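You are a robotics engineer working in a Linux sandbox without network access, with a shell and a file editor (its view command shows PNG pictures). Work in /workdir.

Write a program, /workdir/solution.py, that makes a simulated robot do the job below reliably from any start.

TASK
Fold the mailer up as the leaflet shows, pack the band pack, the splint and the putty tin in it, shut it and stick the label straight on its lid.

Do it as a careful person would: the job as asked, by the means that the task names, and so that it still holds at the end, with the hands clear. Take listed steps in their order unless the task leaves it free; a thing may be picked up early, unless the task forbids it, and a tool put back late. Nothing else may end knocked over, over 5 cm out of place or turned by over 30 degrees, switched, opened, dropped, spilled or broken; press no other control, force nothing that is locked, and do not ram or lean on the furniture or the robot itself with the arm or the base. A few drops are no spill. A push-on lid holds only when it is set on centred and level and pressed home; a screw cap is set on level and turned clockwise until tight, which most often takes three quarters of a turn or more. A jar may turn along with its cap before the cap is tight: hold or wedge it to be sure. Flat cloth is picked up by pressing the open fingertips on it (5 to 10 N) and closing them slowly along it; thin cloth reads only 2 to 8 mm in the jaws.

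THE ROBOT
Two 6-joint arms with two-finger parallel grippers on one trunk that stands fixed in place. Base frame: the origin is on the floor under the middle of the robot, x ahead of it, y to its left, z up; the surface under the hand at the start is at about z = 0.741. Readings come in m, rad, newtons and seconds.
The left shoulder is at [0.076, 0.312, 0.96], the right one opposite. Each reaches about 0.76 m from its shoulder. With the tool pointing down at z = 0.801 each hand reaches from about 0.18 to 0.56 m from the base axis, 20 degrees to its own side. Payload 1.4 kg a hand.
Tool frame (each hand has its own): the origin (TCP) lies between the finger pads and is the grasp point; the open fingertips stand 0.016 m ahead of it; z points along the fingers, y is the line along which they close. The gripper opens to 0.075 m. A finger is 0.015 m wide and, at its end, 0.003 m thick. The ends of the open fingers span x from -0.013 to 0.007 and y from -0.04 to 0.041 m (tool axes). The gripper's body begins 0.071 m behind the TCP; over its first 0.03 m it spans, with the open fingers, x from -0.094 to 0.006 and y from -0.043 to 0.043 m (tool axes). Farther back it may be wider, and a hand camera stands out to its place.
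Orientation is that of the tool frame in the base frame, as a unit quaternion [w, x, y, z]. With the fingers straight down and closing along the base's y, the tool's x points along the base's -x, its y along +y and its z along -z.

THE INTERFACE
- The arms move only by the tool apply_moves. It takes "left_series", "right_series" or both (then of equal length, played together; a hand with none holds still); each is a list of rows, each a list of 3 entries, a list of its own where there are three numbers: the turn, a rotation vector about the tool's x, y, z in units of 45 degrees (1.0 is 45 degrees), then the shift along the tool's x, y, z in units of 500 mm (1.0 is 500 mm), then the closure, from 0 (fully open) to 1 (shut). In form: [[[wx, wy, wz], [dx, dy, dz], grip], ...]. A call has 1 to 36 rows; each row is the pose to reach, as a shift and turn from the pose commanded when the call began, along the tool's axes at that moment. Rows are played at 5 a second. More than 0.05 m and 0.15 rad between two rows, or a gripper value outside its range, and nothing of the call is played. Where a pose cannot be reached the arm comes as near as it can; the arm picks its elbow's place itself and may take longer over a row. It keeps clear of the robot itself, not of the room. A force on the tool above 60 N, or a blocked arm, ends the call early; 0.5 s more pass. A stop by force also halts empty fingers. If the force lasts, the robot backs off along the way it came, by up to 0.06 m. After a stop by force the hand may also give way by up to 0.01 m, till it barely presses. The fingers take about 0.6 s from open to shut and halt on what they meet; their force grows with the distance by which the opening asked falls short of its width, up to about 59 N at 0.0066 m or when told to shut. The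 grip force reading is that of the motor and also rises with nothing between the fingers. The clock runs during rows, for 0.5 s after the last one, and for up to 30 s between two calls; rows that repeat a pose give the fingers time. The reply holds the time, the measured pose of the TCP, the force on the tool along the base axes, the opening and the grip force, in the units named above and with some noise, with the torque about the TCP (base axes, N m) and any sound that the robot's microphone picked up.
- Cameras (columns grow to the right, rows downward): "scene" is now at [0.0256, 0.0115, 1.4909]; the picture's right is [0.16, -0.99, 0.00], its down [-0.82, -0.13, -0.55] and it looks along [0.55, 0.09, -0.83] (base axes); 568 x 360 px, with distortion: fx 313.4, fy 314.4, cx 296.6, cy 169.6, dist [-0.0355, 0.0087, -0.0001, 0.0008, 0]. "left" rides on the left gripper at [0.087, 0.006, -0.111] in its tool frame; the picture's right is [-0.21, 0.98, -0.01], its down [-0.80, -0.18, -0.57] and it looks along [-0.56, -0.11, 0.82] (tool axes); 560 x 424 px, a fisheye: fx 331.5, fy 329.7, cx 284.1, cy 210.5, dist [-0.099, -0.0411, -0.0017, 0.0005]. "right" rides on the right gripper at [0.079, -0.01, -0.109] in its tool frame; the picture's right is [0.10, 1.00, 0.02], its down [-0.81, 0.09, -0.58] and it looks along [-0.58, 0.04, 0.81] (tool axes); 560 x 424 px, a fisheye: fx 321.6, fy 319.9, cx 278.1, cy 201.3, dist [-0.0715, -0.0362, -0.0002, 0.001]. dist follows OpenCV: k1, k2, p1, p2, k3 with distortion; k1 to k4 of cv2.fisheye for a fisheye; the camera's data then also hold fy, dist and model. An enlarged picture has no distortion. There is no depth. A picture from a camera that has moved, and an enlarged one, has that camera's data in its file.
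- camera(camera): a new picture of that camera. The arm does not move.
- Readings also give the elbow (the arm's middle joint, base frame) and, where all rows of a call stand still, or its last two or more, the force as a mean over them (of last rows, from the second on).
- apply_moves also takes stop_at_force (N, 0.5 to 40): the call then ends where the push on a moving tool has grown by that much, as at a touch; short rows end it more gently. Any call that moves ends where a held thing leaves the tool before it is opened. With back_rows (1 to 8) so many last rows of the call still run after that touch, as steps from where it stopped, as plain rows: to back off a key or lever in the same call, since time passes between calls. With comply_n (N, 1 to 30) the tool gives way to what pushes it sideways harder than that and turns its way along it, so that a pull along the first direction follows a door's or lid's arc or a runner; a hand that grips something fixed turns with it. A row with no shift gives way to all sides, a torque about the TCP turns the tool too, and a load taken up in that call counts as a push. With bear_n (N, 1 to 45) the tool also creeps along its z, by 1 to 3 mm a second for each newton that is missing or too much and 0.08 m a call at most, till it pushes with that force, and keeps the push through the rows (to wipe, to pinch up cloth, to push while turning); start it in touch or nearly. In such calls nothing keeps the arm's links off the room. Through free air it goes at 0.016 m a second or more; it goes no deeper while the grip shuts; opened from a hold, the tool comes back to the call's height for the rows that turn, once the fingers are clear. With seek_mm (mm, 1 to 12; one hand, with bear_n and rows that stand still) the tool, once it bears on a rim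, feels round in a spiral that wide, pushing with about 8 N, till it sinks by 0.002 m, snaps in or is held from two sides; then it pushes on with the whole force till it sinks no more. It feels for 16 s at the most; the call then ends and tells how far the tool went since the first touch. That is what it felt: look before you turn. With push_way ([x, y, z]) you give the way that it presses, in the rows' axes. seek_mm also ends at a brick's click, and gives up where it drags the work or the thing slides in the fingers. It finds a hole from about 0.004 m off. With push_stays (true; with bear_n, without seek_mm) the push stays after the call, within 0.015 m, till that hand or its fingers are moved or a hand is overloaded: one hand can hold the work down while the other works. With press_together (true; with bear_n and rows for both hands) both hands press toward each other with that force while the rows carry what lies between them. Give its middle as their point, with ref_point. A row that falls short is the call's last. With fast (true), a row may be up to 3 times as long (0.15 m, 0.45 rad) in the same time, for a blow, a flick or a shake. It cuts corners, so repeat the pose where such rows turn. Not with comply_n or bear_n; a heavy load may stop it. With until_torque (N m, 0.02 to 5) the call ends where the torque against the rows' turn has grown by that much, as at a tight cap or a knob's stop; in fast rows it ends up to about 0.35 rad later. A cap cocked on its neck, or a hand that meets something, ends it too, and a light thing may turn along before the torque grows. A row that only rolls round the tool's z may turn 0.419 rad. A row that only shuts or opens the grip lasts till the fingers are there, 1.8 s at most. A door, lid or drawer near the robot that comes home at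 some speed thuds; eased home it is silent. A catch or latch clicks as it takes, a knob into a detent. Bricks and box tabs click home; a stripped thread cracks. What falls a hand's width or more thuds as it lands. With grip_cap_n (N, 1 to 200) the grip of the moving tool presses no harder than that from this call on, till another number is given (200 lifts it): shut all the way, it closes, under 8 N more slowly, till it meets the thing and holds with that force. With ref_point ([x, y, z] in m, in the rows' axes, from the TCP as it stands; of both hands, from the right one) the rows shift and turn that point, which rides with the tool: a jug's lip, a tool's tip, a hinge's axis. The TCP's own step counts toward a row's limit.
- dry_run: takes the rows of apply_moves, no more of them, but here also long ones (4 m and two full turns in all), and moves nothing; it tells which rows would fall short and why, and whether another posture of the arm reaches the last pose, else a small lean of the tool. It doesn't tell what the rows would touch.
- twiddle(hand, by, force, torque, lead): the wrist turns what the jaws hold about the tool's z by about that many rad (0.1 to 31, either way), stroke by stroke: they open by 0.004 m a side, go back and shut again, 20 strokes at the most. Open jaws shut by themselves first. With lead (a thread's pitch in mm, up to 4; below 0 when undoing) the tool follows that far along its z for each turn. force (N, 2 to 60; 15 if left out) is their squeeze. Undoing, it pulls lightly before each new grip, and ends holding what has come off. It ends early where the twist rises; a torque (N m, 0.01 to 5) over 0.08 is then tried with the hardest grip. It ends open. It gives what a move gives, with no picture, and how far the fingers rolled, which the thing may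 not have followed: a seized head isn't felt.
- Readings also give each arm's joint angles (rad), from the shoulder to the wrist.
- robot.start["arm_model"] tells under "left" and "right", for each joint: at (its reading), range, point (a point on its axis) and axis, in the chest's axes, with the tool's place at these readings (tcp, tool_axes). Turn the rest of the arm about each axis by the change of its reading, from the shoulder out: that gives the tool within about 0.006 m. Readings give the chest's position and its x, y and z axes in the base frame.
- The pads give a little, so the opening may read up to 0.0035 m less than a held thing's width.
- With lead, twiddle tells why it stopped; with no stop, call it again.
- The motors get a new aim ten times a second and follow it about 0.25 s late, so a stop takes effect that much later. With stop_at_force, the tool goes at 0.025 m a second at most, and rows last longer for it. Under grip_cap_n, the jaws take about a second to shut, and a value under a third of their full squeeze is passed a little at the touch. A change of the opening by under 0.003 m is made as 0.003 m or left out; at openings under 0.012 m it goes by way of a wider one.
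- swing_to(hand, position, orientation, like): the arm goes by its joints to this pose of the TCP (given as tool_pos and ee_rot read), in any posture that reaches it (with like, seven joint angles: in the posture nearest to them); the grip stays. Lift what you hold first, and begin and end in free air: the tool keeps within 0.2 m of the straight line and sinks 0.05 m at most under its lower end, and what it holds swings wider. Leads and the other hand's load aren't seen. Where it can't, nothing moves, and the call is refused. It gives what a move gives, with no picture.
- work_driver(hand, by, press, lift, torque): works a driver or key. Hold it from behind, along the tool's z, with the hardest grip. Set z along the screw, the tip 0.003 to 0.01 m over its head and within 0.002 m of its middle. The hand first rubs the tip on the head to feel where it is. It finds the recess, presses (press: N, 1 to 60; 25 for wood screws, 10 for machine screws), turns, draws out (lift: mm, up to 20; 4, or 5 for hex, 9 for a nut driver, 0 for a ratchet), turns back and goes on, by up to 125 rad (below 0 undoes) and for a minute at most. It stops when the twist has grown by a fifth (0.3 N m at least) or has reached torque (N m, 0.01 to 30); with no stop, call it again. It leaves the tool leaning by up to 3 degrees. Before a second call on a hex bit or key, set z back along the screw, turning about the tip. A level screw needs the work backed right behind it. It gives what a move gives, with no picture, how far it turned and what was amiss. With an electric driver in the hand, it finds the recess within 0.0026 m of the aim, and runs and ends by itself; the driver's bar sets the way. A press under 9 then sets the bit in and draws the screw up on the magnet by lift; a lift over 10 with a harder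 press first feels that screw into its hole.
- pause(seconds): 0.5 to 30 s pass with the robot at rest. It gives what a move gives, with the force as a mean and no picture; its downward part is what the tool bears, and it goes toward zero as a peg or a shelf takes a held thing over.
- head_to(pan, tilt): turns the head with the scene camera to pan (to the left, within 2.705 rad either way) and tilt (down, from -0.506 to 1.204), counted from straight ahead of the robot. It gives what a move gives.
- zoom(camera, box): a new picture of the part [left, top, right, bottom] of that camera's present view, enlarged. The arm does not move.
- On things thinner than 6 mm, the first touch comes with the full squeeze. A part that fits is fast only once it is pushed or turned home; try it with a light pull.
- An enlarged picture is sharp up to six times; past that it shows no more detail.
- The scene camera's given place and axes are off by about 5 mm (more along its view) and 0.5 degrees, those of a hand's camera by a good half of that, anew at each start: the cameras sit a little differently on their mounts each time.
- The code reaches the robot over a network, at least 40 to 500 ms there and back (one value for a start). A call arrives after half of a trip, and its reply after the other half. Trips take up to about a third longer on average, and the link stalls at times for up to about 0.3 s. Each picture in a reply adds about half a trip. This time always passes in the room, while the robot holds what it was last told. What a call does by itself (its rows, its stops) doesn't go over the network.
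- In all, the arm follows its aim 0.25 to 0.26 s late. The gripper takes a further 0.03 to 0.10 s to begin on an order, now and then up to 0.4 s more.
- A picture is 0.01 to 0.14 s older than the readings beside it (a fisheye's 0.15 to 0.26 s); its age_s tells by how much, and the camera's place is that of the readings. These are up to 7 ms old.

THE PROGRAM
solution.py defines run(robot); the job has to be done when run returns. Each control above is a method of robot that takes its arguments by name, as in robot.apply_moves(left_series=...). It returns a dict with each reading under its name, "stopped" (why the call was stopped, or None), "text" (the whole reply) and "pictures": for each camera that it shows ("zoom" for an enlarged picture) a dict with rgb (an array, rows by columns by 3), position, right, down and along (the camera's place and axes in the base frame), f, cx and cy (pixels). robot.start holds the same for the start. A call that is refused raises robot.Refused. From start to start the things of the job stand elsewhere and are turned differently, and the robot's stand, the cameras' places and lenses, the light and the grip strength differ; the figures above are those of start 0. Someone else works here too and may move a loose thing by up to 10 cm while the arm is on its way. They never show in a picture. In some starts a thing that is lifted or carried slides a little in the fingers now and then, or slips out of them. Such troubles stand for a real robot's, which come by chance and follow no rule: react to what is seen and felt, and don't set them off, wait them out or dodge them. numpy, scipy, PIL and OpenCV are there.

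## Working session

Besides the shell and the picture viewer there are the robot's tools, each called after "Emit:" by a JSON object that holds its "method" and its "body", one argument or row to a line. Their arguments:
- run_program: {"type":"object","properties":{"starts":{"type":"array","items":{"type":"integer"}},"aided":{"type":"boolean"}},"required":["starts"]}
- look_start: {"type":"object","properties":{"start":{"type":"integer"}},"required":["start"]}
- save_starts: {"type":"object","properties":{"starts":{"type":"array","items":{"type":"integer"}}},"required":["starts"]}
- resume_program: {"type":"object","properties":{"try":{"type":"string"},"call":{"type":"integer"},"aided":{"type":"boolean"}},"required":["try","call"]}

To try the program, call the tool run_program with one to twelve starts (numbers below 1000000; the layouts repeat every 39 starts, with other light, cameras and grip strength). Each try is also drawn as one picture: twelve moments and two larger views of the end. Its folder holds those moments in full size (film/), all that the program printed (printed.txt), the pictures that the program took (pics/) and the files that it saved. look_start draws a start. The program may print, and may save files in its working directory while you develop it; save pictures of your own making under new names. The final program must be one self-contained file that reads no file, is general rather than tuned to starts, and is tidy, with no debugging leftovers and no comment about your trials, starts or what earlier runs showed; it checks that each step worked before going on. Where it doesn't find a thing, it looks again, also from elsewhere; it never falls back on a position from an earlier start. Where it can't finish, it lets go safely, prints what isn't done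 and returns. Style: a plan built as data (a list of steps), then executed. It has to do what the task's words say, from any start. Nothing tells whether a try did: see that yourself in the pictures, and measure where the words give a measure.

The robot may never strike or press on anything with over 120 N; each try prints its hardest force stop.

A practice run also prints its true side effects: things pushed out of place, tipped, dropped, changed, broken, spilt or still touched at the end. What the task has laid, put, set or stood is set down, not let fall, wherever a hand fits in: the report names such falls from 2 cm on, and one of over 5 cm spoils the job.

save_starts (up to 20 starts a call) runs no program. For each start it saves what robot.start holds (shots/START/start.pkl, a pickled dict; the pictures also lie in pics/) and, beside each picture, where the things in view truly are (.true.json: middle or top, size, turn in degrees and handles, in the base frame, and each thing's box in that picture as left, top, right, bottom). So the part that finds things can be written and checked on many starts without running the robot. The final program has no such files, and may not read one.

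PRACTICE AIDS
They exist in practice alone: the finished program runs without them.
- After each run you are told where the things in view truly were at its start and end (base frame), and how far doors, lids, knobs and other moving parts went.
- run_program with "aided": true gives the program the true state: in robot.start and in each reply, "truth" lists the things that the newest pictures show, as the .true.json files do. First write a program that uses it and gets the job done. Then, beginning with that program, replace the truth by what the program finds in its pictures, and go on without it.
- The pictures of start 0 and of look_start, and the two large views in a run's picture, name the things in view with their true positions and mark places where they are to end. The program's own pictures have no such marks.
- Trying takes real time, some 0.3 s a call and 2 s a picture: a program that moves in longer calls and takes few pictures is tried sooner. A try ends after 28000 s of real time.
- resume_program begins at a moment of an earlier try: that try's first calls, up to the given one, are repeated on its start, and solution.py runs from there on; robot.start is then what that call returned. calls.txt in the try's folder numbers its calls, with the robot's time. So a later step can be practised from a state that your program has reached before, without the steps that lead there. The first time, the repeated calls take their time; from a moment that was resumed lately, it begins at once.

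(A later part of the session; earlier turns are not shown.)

View /workdir/tmp/m.jpg

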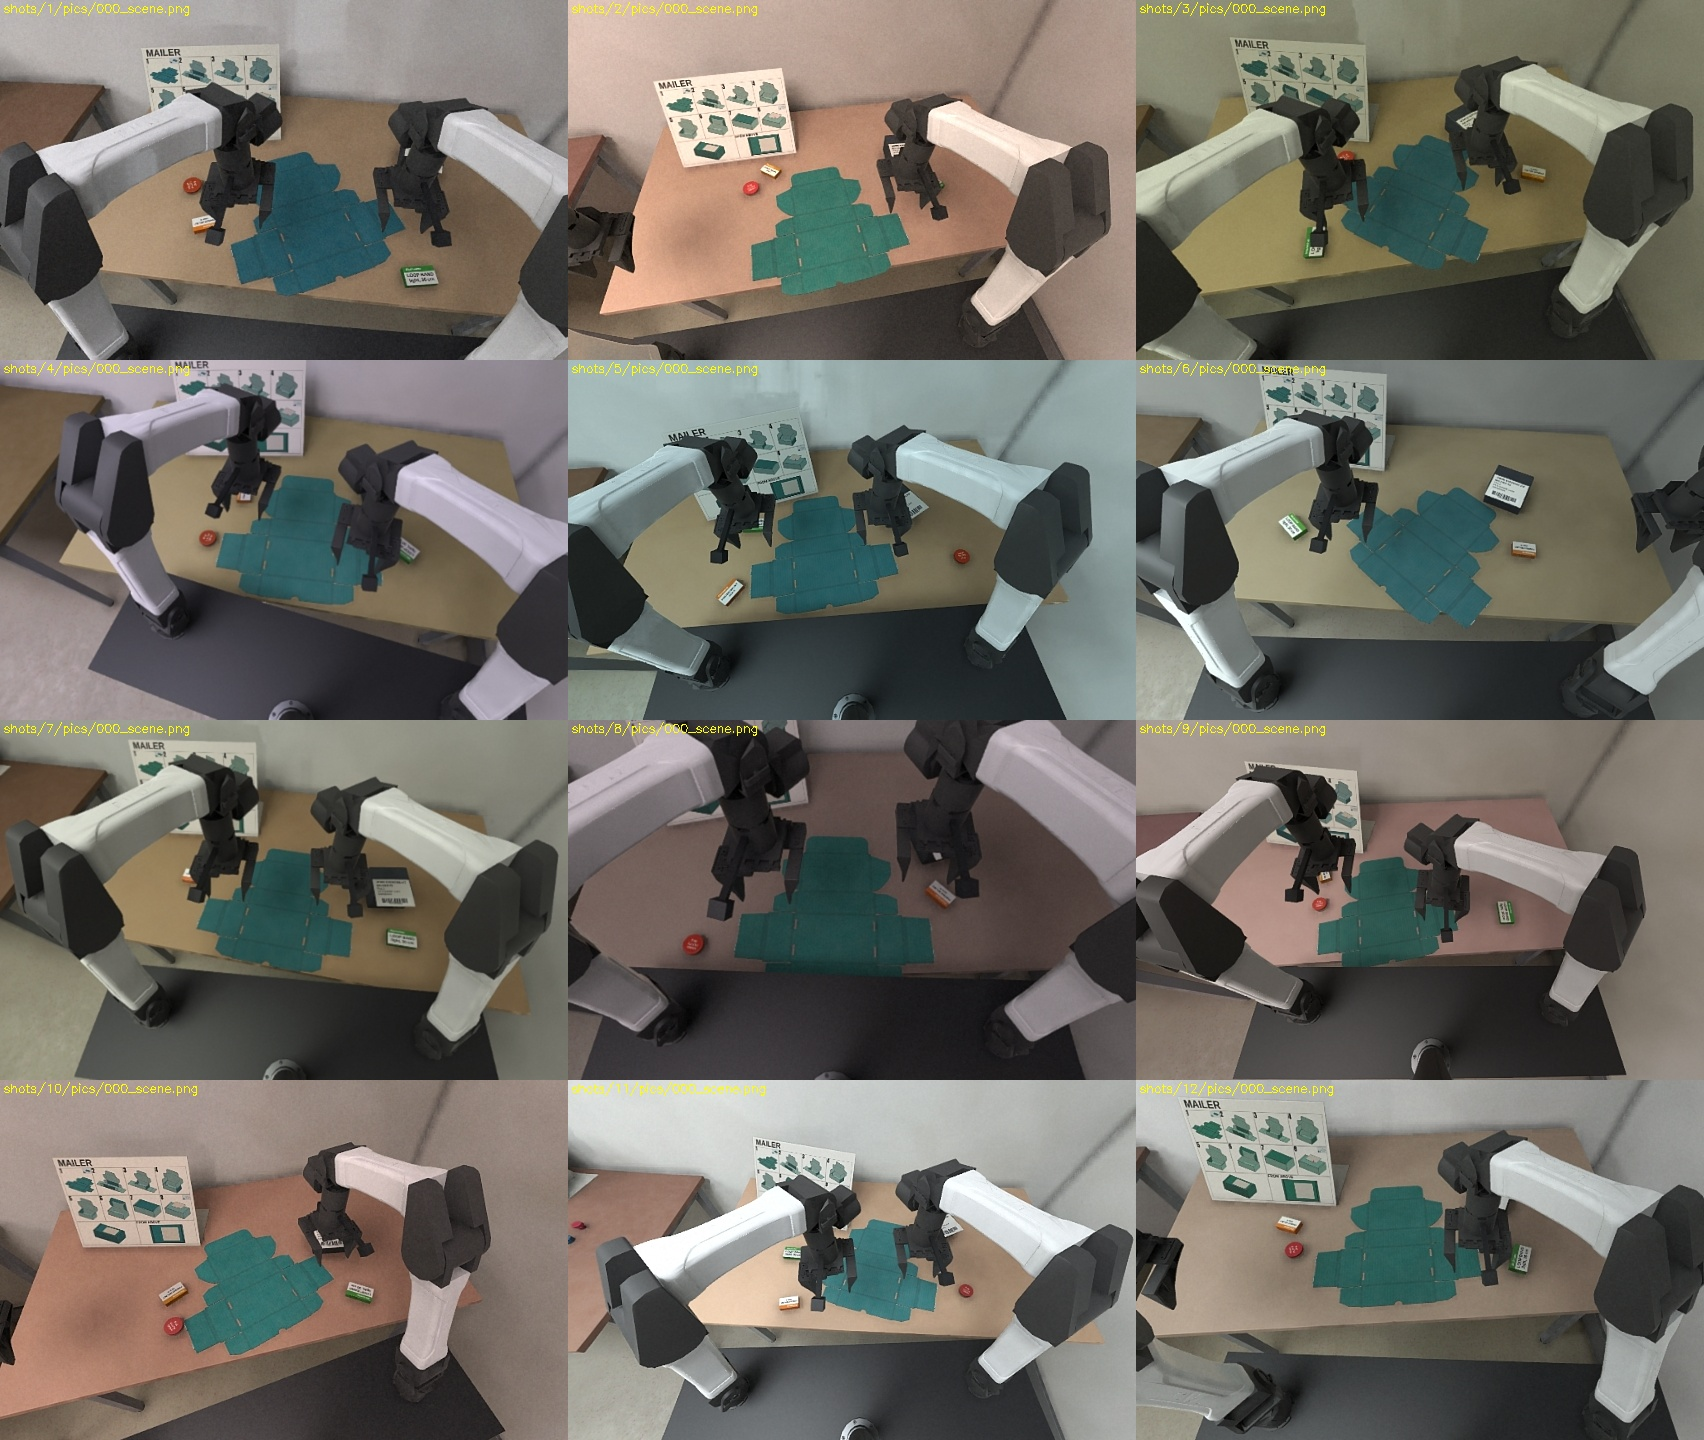

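```bash
cd /workdir; python3 tools/mont.py tmp/m.jpg 4 0.75 $(for i in $(seq 13 39); do echo shots/$i/pics/000_scene.png; done)
python3 -c "
import json,pickle
for i in [6,13,31]:
    T={}
    for c in ['scene','right','left']:
        for t in json.load(open(f'shots/{i}/pics/000_{c}.true.json'))['things']: T[t['name']]=t
    for n,t in T.items():
        t.pop('box',None)
        if i==6 or 'label' in n: print(t)
"
```

```text
{'name': 'mailer', 'centre': [0.417, 0.023, 0.732], 'size': [0.206, 0.123, 0.003], 'yaw': -132.0, 'tilt': 0, 'foot_top_z': [0.731, 0.734]}
{'name': 'band pack', 'centre': [0.52, 0.394, 0.74], 'size': [0.082, 0.049, 0.019], 'yaw': -135.0, 'tilt': 0, 'foot_top_z': [0.731, 0.749]}
{'name': 'mailer inside', 'top': [0.42, 0.02, 0.734], 'size': [0.162, 0.096], 'yaw': -132.0}
{'name': 'splint', 'centre': [0.449, -0.295, 0.74], 'size': [0.067, 0.04, 0.018], 'yaw': 82.0, 'tilt': 0, 'foot_top_z': [0.731, 0.749]}
{'name': 'putty tin', 'centre': [0.624, 0.264, 0.74], 'size': [0.053, 0.053, 0.018], 'yaw': -108.0, 'tilt': 0, 'foot_top_z': [0.731, 0.749]}
{'name': 'label', 'centre': [0.619, -0.255, 0.806], 'size': [0.11, 0.092, 0.0], 'yaw': -116.0, 'tilt': 0, 'foot_top_z': [0.805, 0.807]}
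{'name': 'mailer left front ear', 'centre': [0.434, 0.179, 0.732], 'handles': [[0.451, 0.193, 0.732]], 'moves': 'turns', 'axis': [0.75, -0.67, 0.0], 'pivot': [0.414, 0.16, 0.732], 'now': -0.0, 'shut_open': [90.0, 0.0]}
{'name': 'mailer front wall', 'centre': [0.348, 0.085, 0.732], 'moves': 'turns', 'axis': [0.67, 0.75, 0.0], 'pivot': [0.371, 0.064, 0.732], 'now': 0.0, 'shut_open': [90.0, 0.0]}
{'name': 'mailer left outer wall', 'centre': [0.507, 0.124, 0.732], 'moves': 'turns', 'axis': [0.75, -0.67, 0.0], 'pivot': [0.486, 0.1, 0.732], 'now': 0.0, 'shut_open': [90.0, 0.0]}
{'name': 'mailer left wall top', 'centre': [0.531, 0.15, 0.732], 'moves': 'turns', 'axis': [0.75, -0.67, 0.0], 'pivot': [0.528, 0.147, 0.732], 'now': 0.0, 'shut_open': [90.0, 0.0]}
{'name': 'mailer left inner wall', 'centre': [0.553, 0.175, 0.732], 'handles': [[0.569, 0.192, 0.732]], 'moves': 'turns', 'axis': [0.75, -0.67, 0.0], 'pivot': [0.533, 0.152, 0.732], 'now': 0.0, 'shut_open': [90.0, 0.0]}
{'name': 'mailer right front ear', 'centre': [0.264, -0.011, 0.732], 'handles': [[0.252, -0.03, 0.732]], 'moves': 'turns', 'axis': [-0.75, 0.67, 0.0], 'pivot': [0.281, 0.011, 0.732], 'now': -0.0, 'shut_open': [90.0, 0.0]}
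{'name': 'mailer left back ear', 'centre': [0.571, 0.057, 0.732], 'handles': [[0.582, 0.076, 0.732]], 'moves': 'turns', 'axis': [0.75, -0.67, 0.0], 'pivot': [0.554, 0.035, 0.732], 'now': 0.0, 'shut_open': [90.0, 0.0]}
{'name': 'mailer back wall', 'centre': [0.487, -0.039, 0.732], 'moves': 'turns', 'axis': [-0.67, -0.75, 0.0], 'pivot': [0.463, -0.018, 0.732], 'now': -0.0, 'shut_open': [90.0, 0.0]}
{'name': 'mailer right outer wall', 'centre': [0.327, -0.078, 0.732], 'moves': 'turns', 'axis': [-0.75, 0.67, 0.0], 'pivot': [0.349, -0.054, 0.732], 'now': 0.0, 'shut_open': [90.0, 0.0]}
{'name': 'mailer right wall top', 'centre': [0.304, -0.104, 0.732], 'moves': 'turns', 'axis': [-0.75, 0.67, 0.0], 'pivot': [0.307, -0.101, 0.732], 'now': 0.0, 'shut_open': [90.0, 0.0]}
{'name': 'label', 'centre': [0.515, -0.19, 0.818], 'size': [0.11, 0.092, 0.0], 'yaw': -63.0, 'tilt': 0, 'foot_top_z': [0.817, 0.819]}
{'name': 'label', 'centre': [0.546, -0.293, 0.814], 'size': [0.11, 0.092, 0.0], 'yaw': -79.0, 'tilt': 0, 'foot_top_z': [0.813, 0.815]}
```

View /workdir/tmp/m.jpg

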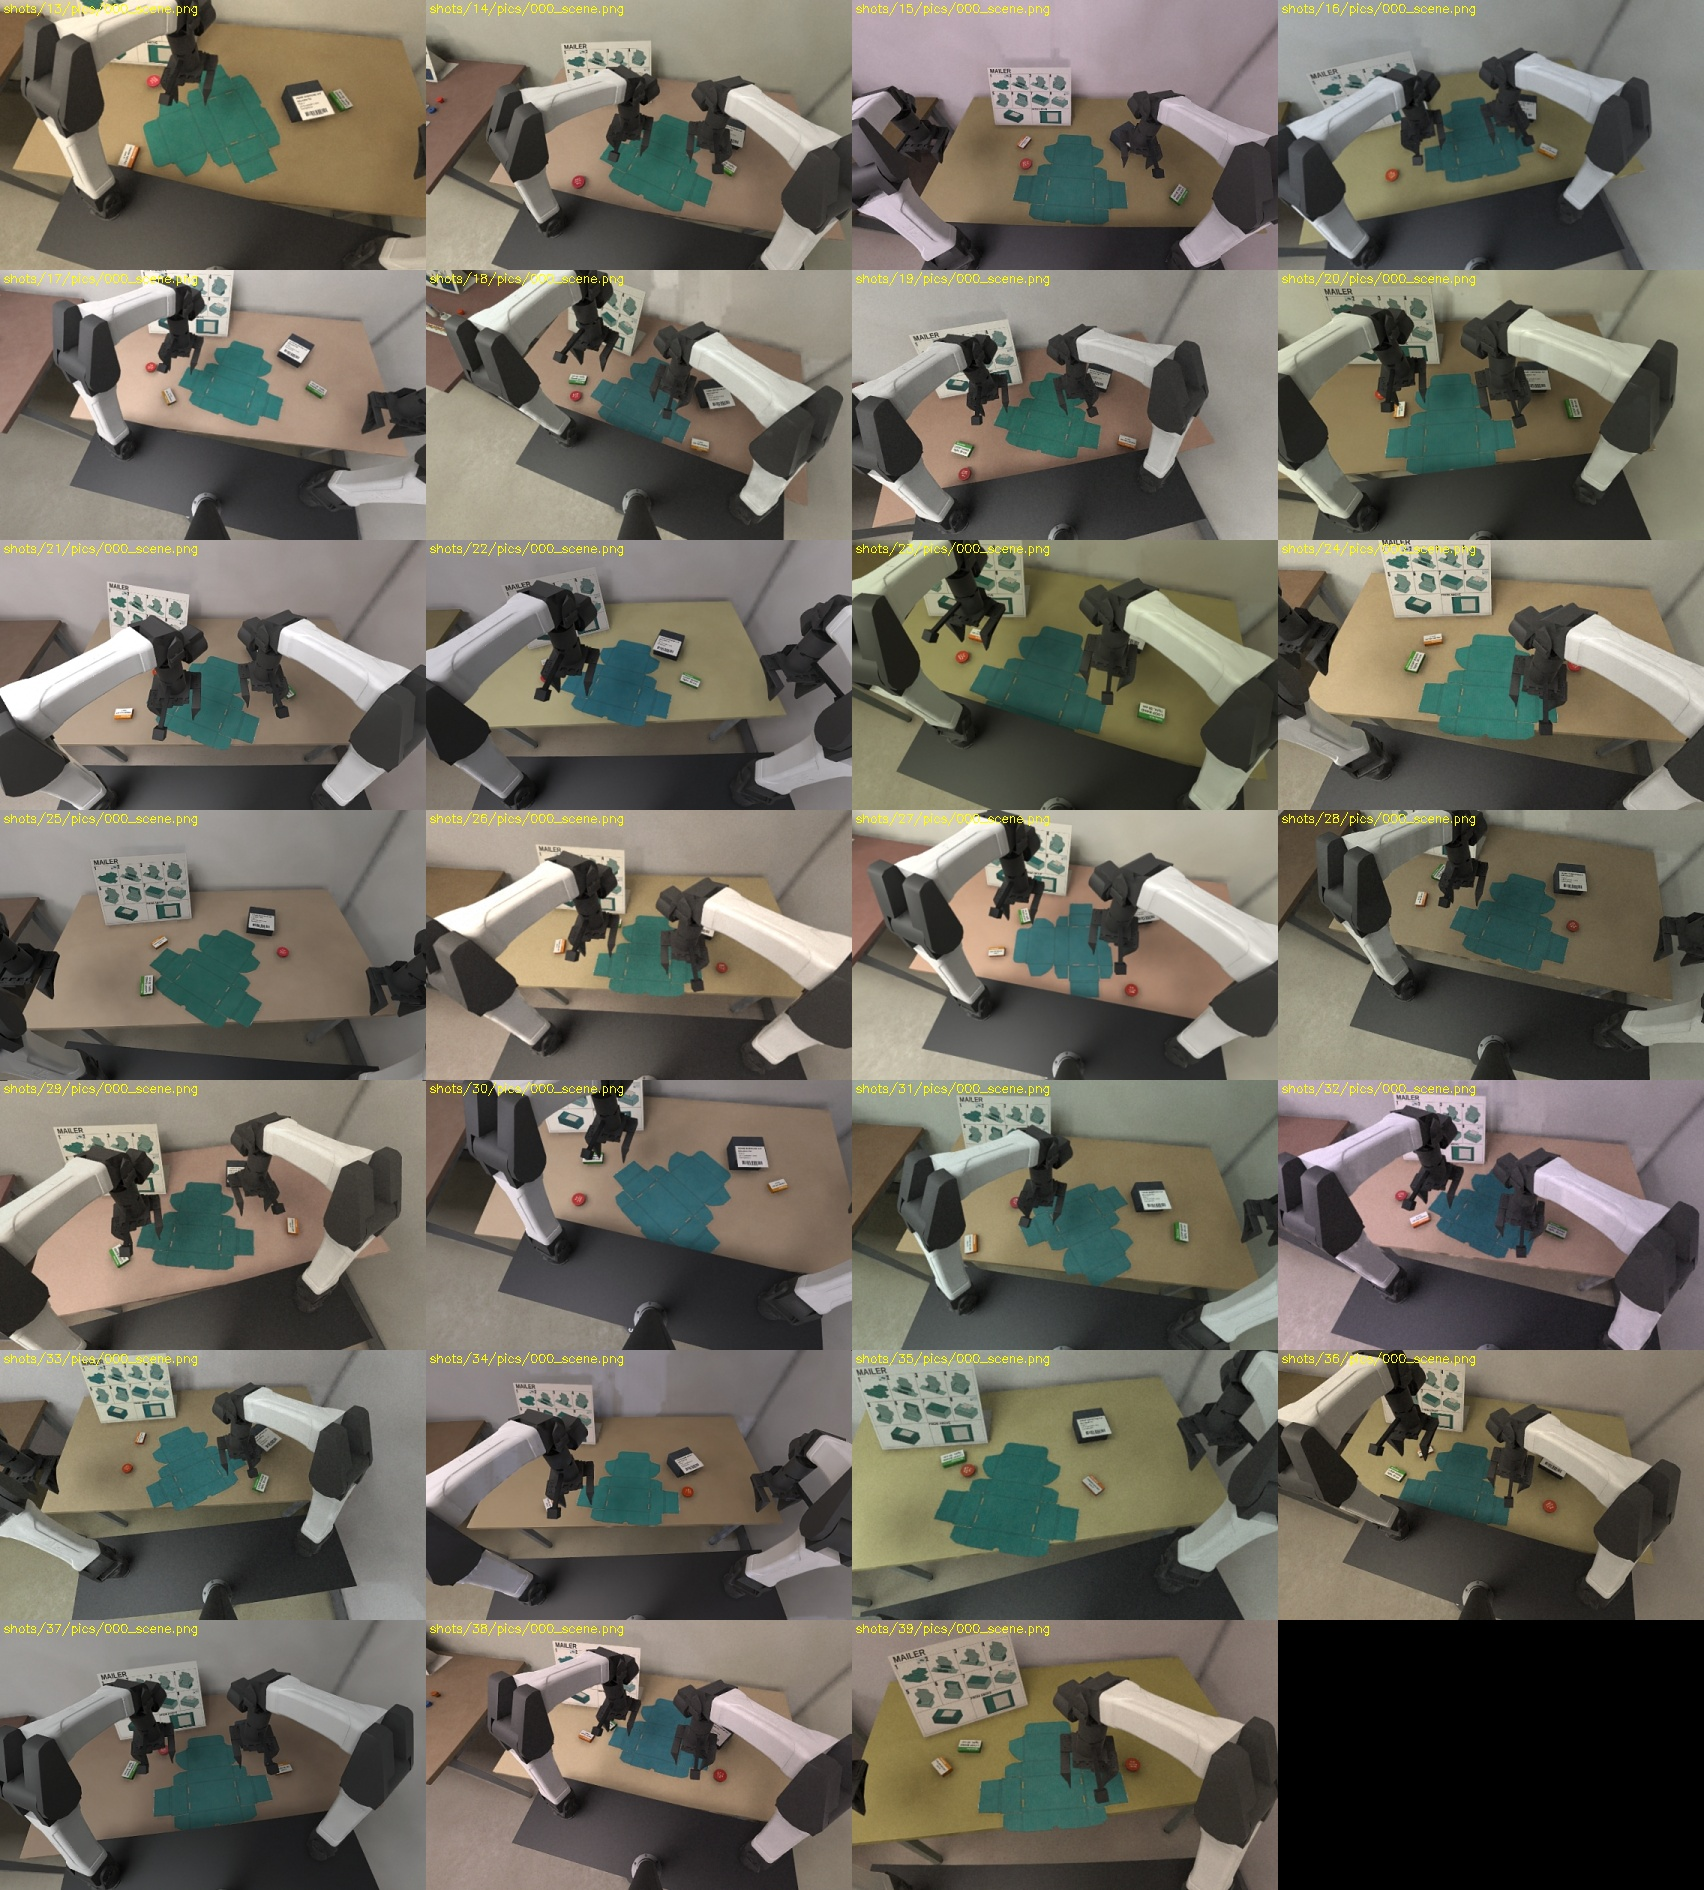

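```bash
cd /workdir; cat > solution.py <<'E'
import numpy as np
def run(robot):
    print([m for m in dir(robot) if not m.startswith('_')])
    r=robot.zoom(camera='scene',box=[115,45,265,160])
    print(r['text']); print(r.keys()); print({k:(v if k!='rgb' else v.shape) for k,v in r['pictures']['zoom'].items()})
    robot.zoom(camera='scene',box=[120,55,200,115])
    robot.zoom(camera='scene',box=[180,50,260,110])
    robot.zoom(camera='scene',box=[125,90,205,155])
    robot.zoom(camera='scene',box=[180,90,260,150])
    robot.zoom(camera='scene',box=[195,150,360,300])
    robot.zoom(camera='scene',box=[310,110,400,200])
    robot.zoom(camera='scene',box=[270,210,360,300])
    robot.zoom(camera='scene',box=[195,180,285,270])
    r=robot.zoom(camera='scene',box=[255,150,345,240])
    for t in r['truth']: print(t)
E
```

```text
(no output)
```

Emit:
{"method": "run_program", "body": {
  "starts": [25],
  "aided": true
}}

```text
start 25: the program ran to its end; ended at 2 s after 10 calls; force stops 0; side effects: none; picture: runs/003_start25/film.png
truly, at the start (base frame, m): mailer middle [0.447, 0.078, 0.742], turned -120.0 degrees; band pack middle [0.415, 0.291, 0.749], turned 13.0 degrees; mailer inside top [0.451, 0.076, 0.743], turned -120.0 degrees; splint middle [0.636, 0.293, 0.748], turned -41.0 degrees; putty tin middle [0.621, -0.255, 0.749], turned 63.0 degrees; label middle [0.739, -0.16, 0.815], turned -96.0 degrees; mailer left front ear middle [0.43, 0.234, 0.742], turned to -0.0 degrees (shut 90.0, open 0.0); mailer right inner wall middle [0.347, -0.099, 0.742], turned to 0.0 degrees (shut 90.0, open 0.0); mailer right wall top middle [0.364, -0.07, 0.742], turned to 0.0 degrees (shut 90.0, open 0.0)
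truly, at the end (base frame, m): mailer middle [0.447, 0.078, 0.742], turned -120.0 degrees; band pack middle [0.415, 0.291, 0.749], turned 13.0 degrees; mailer inside top [0.451, 0.076, 0.743], turned -120.0 degrees; splint middle [0.636, 0.293, 0.748], turned -41.0 degrees; putty tin middle [0.621, -0.255, 0.749], turned 63.0 degrees; label middle [0.739, -0.16, 0.815], turned -96.0 degrees; mailer left front ear middle [0.43, 0.234, 0.742], turned to -0.0 degrees (shut 90.0, open 0.0); mailer right inner wall middle [0.347, -0.099, 0.742], turned to 0.0 degrees (shut 90.0, open 0.0); mailer right wall top middle [0.364, -0.07, 0.742], turned to 0.0 degrees (shut 90.0, open 0.0)
truly, parts that move: mailer left front ear turns from 90 (shut) to 0 (open) degrees: -0 at the start, -0 to -0 on the way, -0 at the end; mailer right inner wall turns from 90 (shut) to 0 (open) degrees: 0 at the start, 0 to 0 on the way, 0 at the end; mailer right wall top turns from 90 (shut) to 0 (open) degrees: 0 at the start, 0 to 0 on the way, 0 at the end
['Refused', 'start']
3.03 times; it has an f, cx and cy of its own
dict_keys(['stopped', 'text', '3.03 times; it has an f, cx and cy of its own', 'truth', 'pictures'])
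{'position': array([0.031 , 0.0065, 1.4967]), 'right': array([ 0.0851, -0.9964,  0.    ]), 'down': array([-0.7857, -0.0671, -0.615 ]), 'along': array([ 0.6128,  0.0523, -0.7885]), 'f': 877.8, 'cx': 571.3, 'cy': 441.8, 'age_s': 0.03, 'rgb': (357, 568, 3)}
{'name': 'mailer', 'centre': [0.447, 0.078, 0.742], 'size': [0.206, 0.123, 0.003], 'yaw': -120.0, 'tilt': 0, 'foot_top_z': [0.74, 0.743]}
{'name': 'band pack', 'centre': [0.415, 0.291, 0.749], 'size': [0.081, 0.048, 0.018], 'yaw': 13.0, 'tilt': 0, 'foot_top_z': [0.74, 0.758]}
{'name': 'mailer inside', 'top': [0.451, 0.076, 0.743], 'size': [0.162, 0.096], 'yaw': -120.0}
{'name': 'splint', 'centre': [0.636, 0.293, 0.748], 'size': [0.066, 0.04, 0.017], 'yaw': -41.0, 'tilt': 0, 'foot_top_z': [0.74, 0.757]}
{'name': 'putty tin', 'centre': [0.621, -0.255, 0.749], 'size': [0.051, 0.051, 0.018], 'yaw': 63.0, 'tilt': 0, 'foot_top_z': [0.74, 0.758]}
{'name': 'label', 'centre': [0.739, -0.16, 0.815], 'size': [0.11, 0.092, 0.0], 'yaw': -96.0, 'tilt': 0, 'foot_top_z': [0.814, 0.816]}
{'name': 'mailer left front ear', 'centre': [0.43, 0.234, 0.742], 'handles': [[0.445, 0.251, 0.742]], 'moves': 'turns', 'axis': [0.87, -0.49, 0.0], 'pivot': [0.415, 0.211, 0.742], 'now': -0.0, 'shut_open': [90.0, 0.0]}
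{'name': 'mailer right inner wall', 'centre': [0.347, -0.099, 0.742], 'handles': [[0.335, -0.12, 0.742]], 'moves': 'turns', 'axis': [-0.87, 0.49, 0.0], 'pivot': [0.362, -0.072, 0.742], 'now': 0.0, 'shut_open': [90.0, 0.0]}
{'name': 'mailer right wall top', 'centre': [0.364, -0.07, 0.742], 'moves': 'turns', 'axis': [-0.87, 0.49, 0.0], 'pivot': [0.365, -0.067, 0.742], 'now': 0.0, 'shut_open': [90.0, 0.0]}
```

```bash
cd /workdir; ls runs/003_start25 runs/003_start25/*/; cat runs/003_start25/calls.txt; python3 tools/mont.py tmp/m.jpg 2 1.5 $(ls runs/003_start25/pics/*zoom*.png | head -5); python3 tools/mont.py tmp/m2.jpg 3 1.3 $(ls runs/003_start25/pics/*zoom*.png | tail -5)
```

```text
runs/003_start25:
calls.txt
film
film.png
pics
printed.txt
solution.py

runs/003_start25/film/:
00_0s.png
01_0s.png
02_0s.png
03_0s.png
04_0s.png
05_0s.png
06_2s.png
07_2s.png
08_2s.png
09_2s.png
10_2s.png
11_2s.png

runs/003_start25/pics/:
000_left.json
000_left.png
000_right.json
000_right.png
000_scene.json
000_scene.png
001_zoom.json
001_zoom.png
002_zoom.json
002_zoom.png
003_zoom.json
003_zoom.png
004_zoom.json
004_zoom.png
005_zoom.json
005_zoom.png
006_zoom.json
006_zoom.png
007_zoom.json
007_zoom.png
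008_zoom.json
008_zoom.png
009_zoom.json
009_zoom.png
010_zoom.json
010_zoom.png
1 0.1 s zoom
2 0.3 s zoom
3 0.6 s zoom
4 0.8 s zoom
5 1.0 s zoom
6 1.3 s zoom
7 1.5 s zoom
8 1.7 s zoom
9 1.9 s zoom
10 2.2 s zoom
```

View /workdir/tmp/m.jpg

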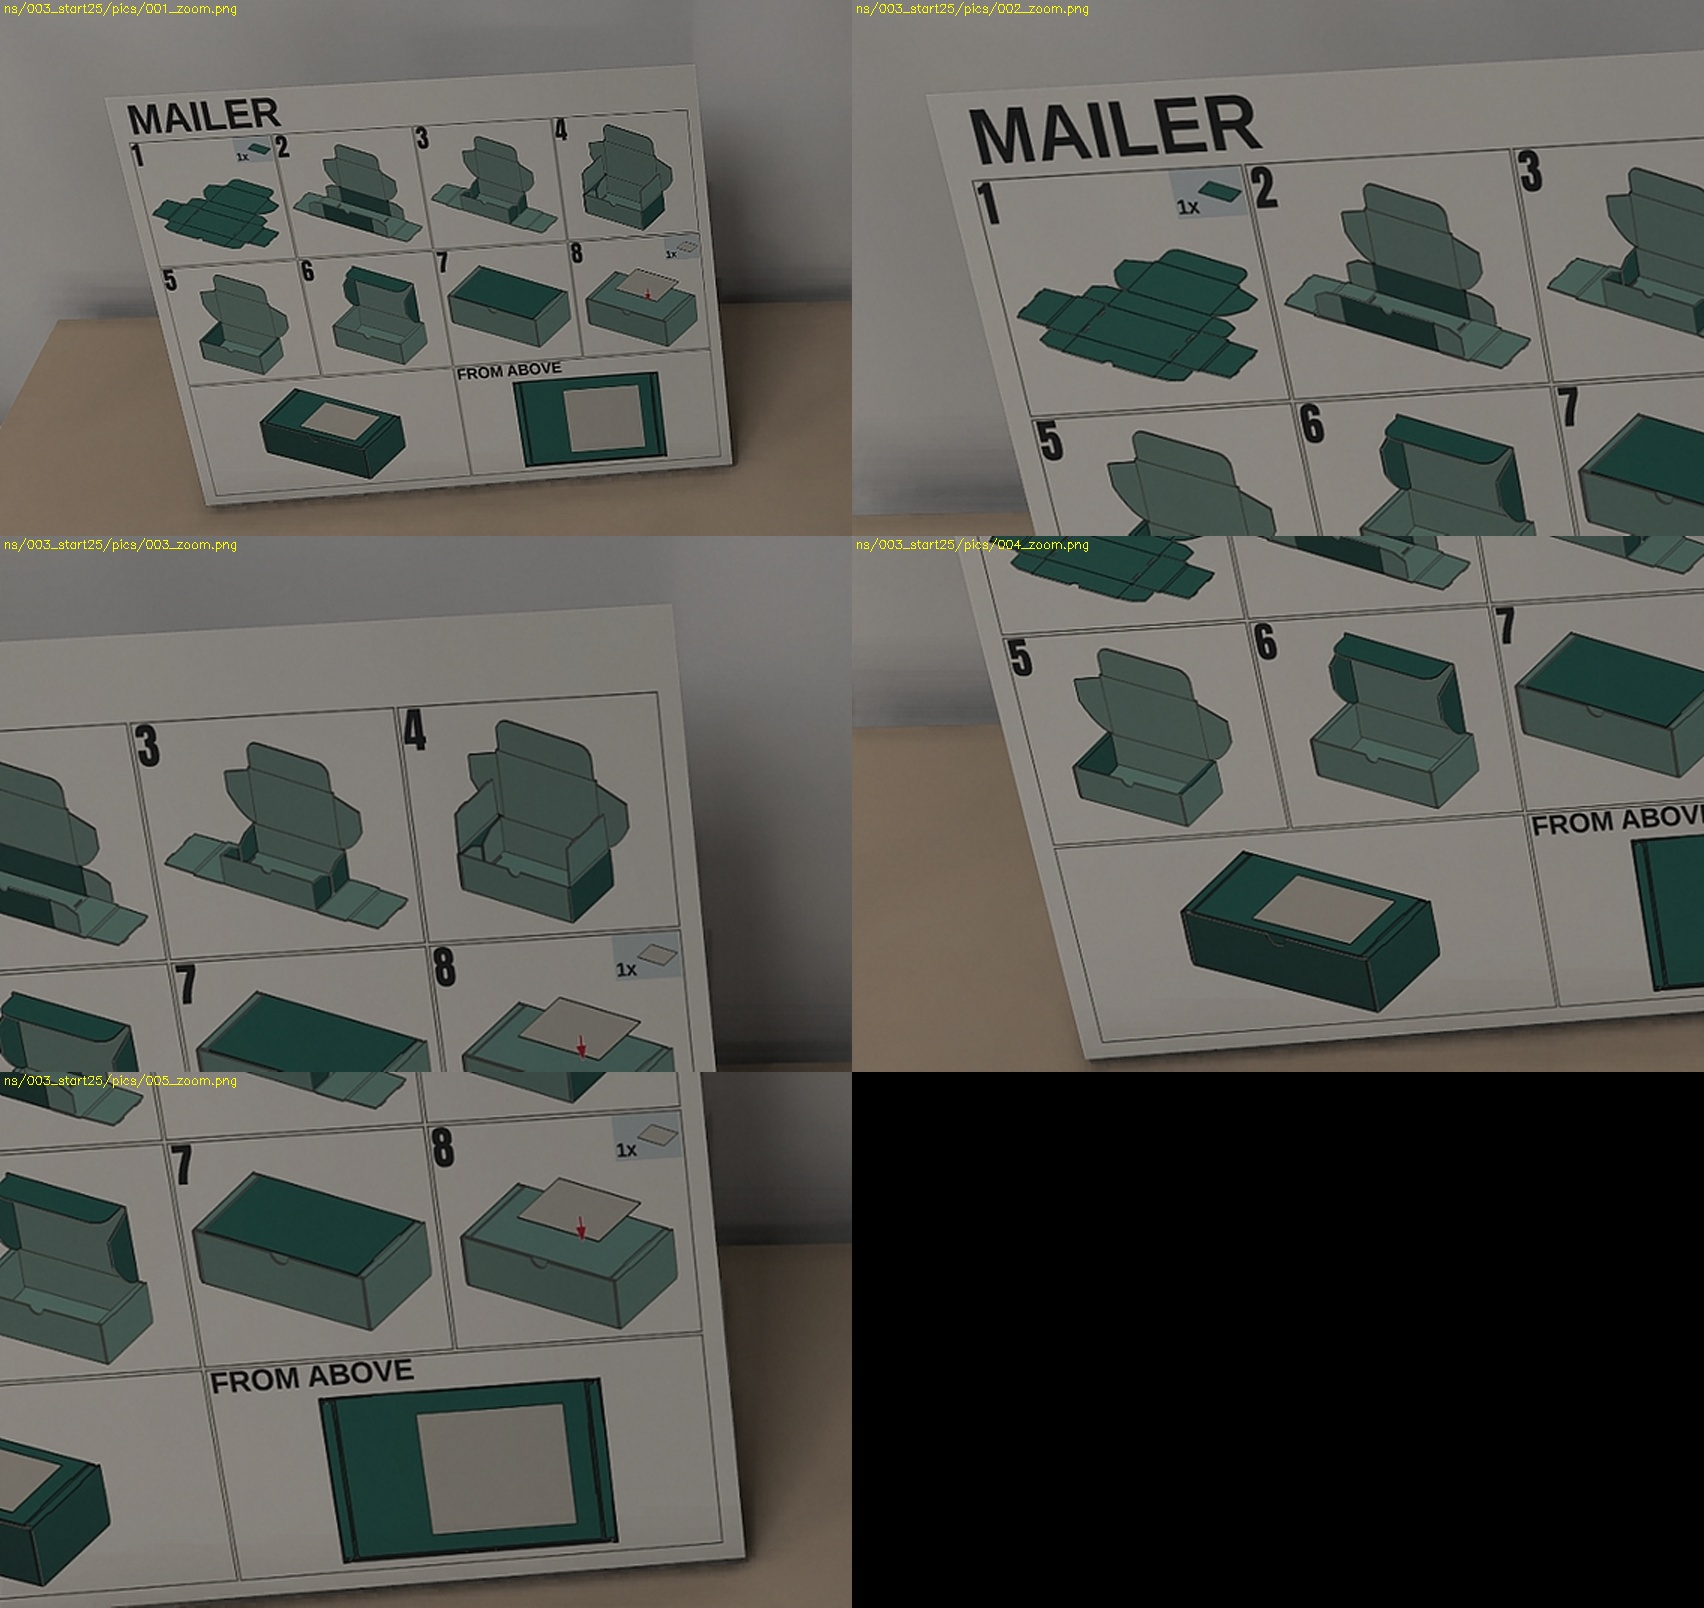

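View /workdir/tmp/m2.jpg

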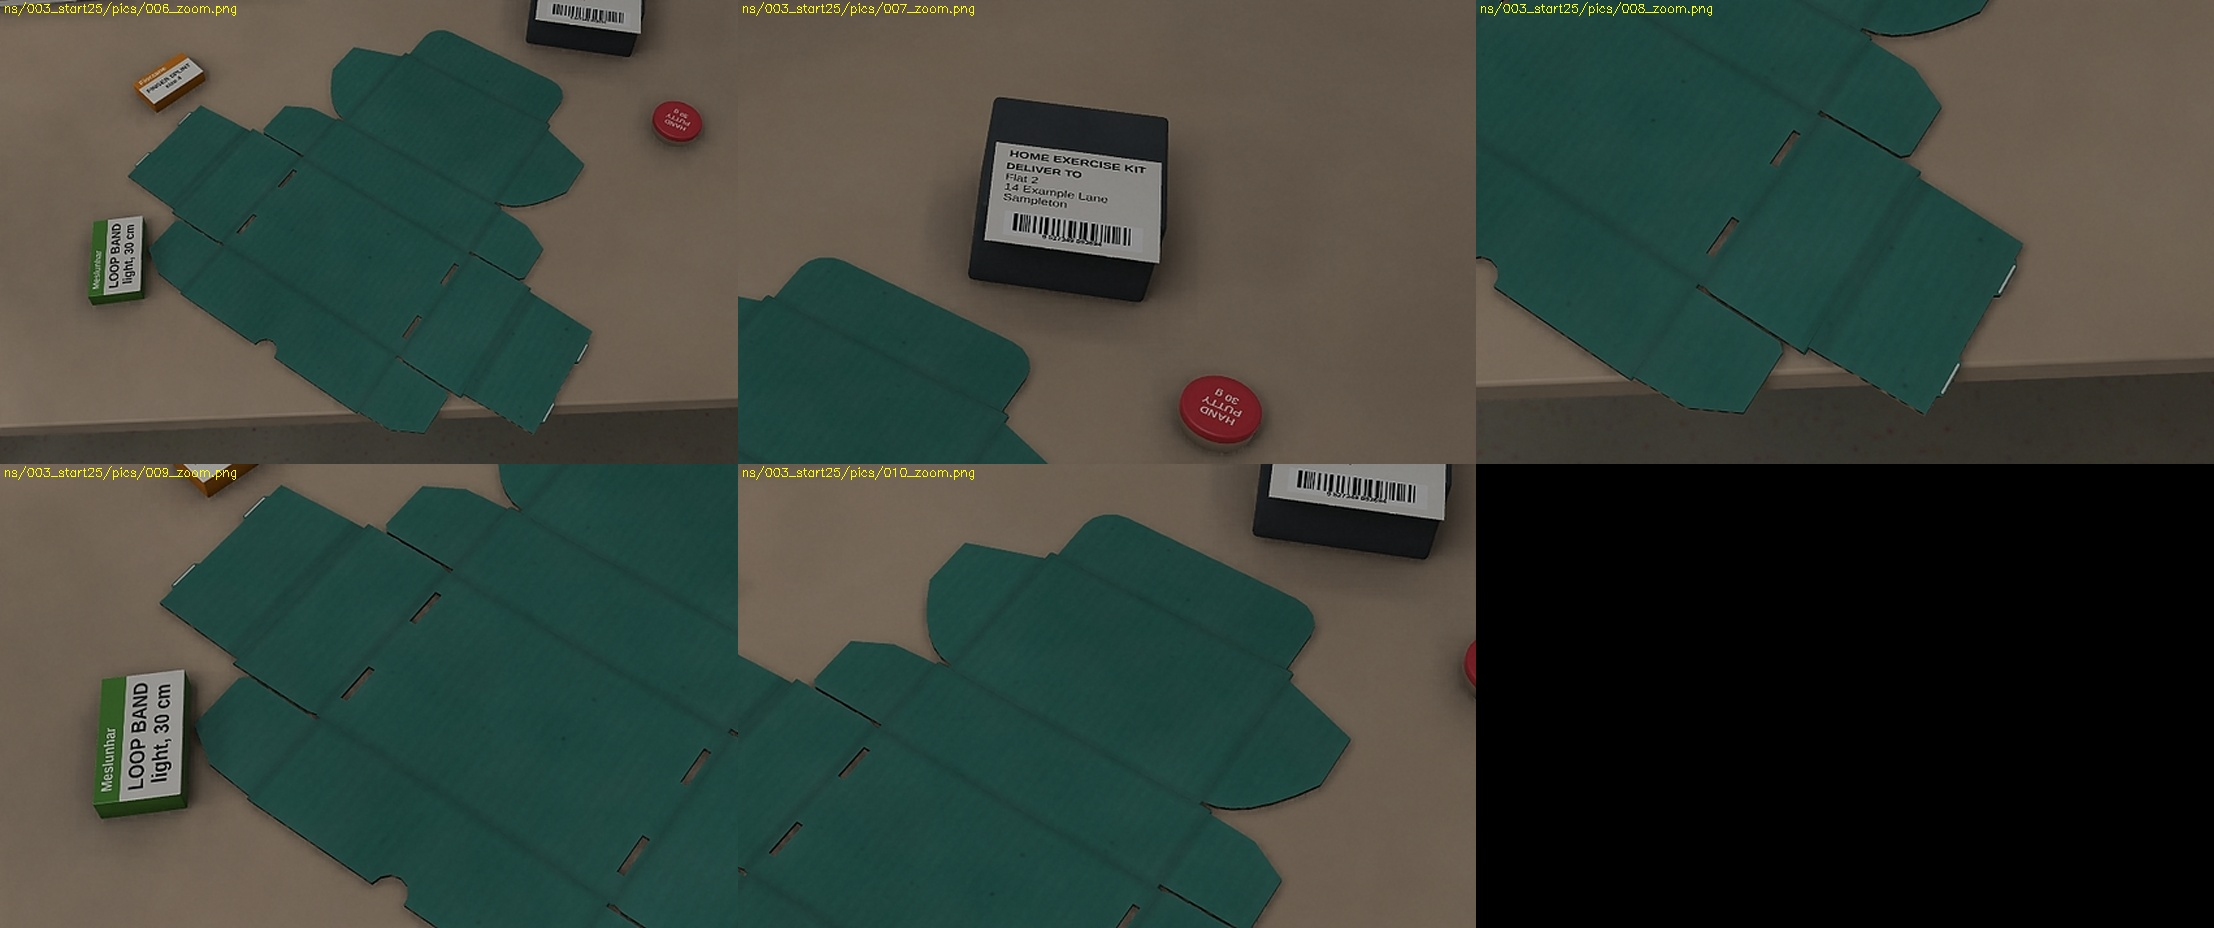

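View /workdir/runs/003_start25/film.png

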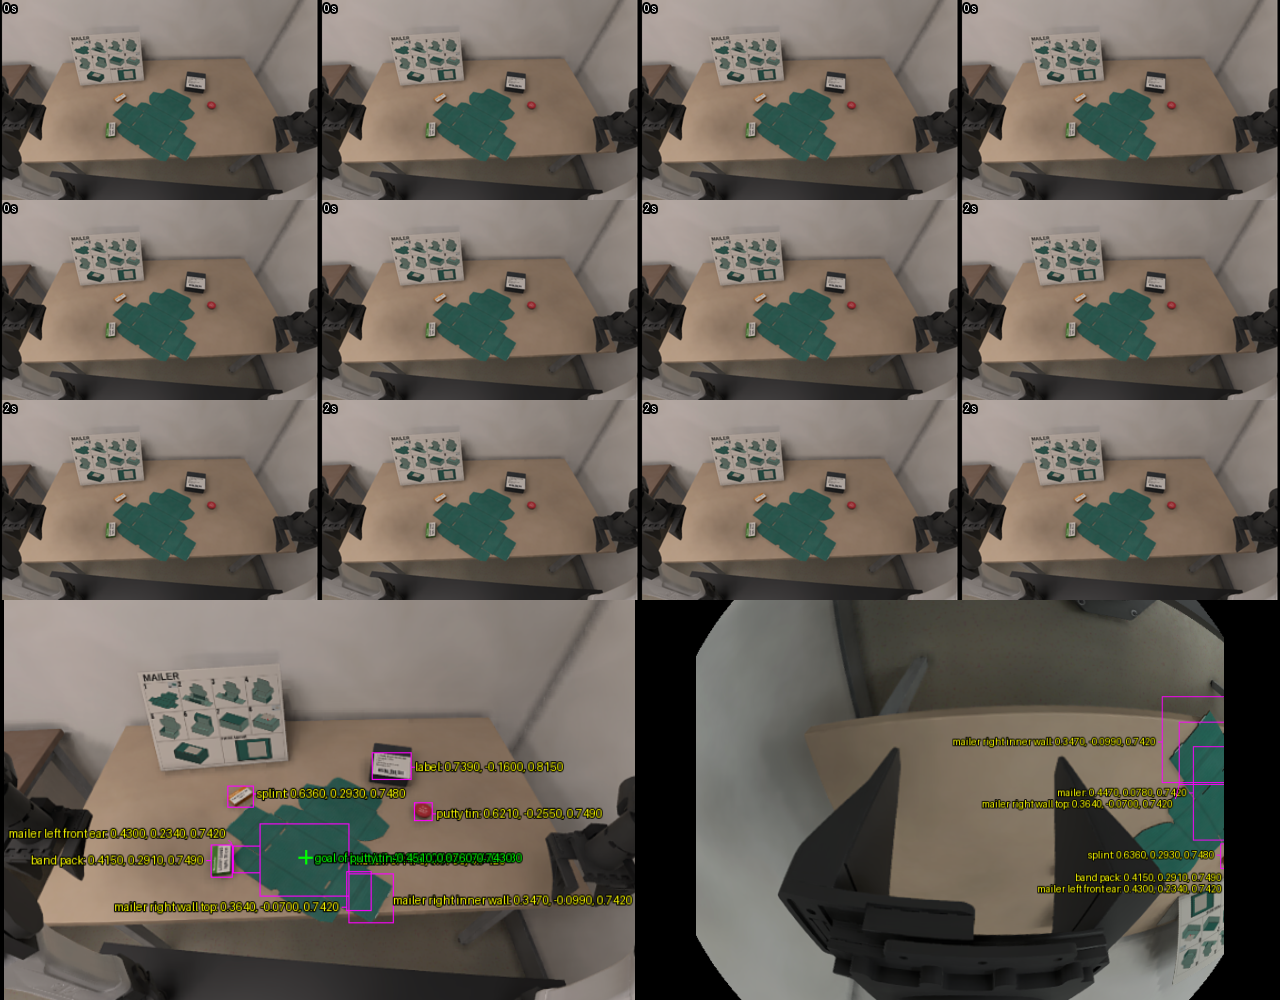

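```bash
cd /workdir; which gcc cc g++; cat > solution.py <<'E'
import numpy as np, time
from scipy.spatial.transform import Rotation as Rot
def q(R):
    x,y,z,w=Rot.from_matrix(R).as_quat(); return [float(w),float(x),float(y),float(z)]
def frame(z,x):
    z=np.array(z,float);z/=np.linalg.norm(z);x=np.array(x,float);x-=z*(x@z);x/=np.linalg.norm(x)
    return np.column_stack([x,np.cross(z,x),z])
def run(robot):
    t=time.time()
    r=robot.swing_to(hand='right',position=[0.35,-0.1,0.95],orientation=[0,0,1,0]); print(r['text'],r['pictures'].keys() if 'pictures' in r else None,time.time()-t)
    r=robot.apply_moves(right_series=[[[0,0,0],[0,0,0.04*i],0] for i in range(1,6)]); print(r['text'],r['pictures'].keys(),time.time()-t)
    print(r.keys())
    print([x['name'] for x in r['truth']])
    r=robot.dry_run(right_series=[[[0,0,0],[-0.2*i,0,0],0] for i in range(1,6)]); print(r,time.time()-t)
    r=robot.dry_run(right_series=[[[0,0,0],[0,0,0],0]]); print(r['text'],time.time()-t)
    r=robot.pause(seconds=2); print(r['text'],time.time()-t)
    r=robot.apply_moves(right_series=[[[0,0,0],[0,0.005*i,0],1] for i in range(1,37)]); print(r['text'],r['pictures'].keys(),time.time()-t)
    r=robot.head_to(pan=0,tilt=1.0); print(r['text'],r['pictures'].keys(),time.time()-t)
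    r=robot.camera(camera='right'); print(r['text'],r['pictures'].keys(),time.time()-t)
    print([x['name'] for x in r['truth']])
    r=robot.camera(camera='scene'); print(r['text'],r['pictures'].keys(),time.time()-t)
    print([x['name'] for x in r['truth']])
E
```

```text
which: no gcc in (/usr/local/sbin:/usr/local/bin:/usr/sbin:/usr/bin:/sbin:/bin)
which: no cc in (/usr/local/sbin:/usr/local/bin:/usr/sbin:/usr/bin:/sbin:/bin)
which: no g++ in (/usr/local/sbin:/usr/local/bin:/usr/sbin:/usr/bin:/sbin:/bin)
```

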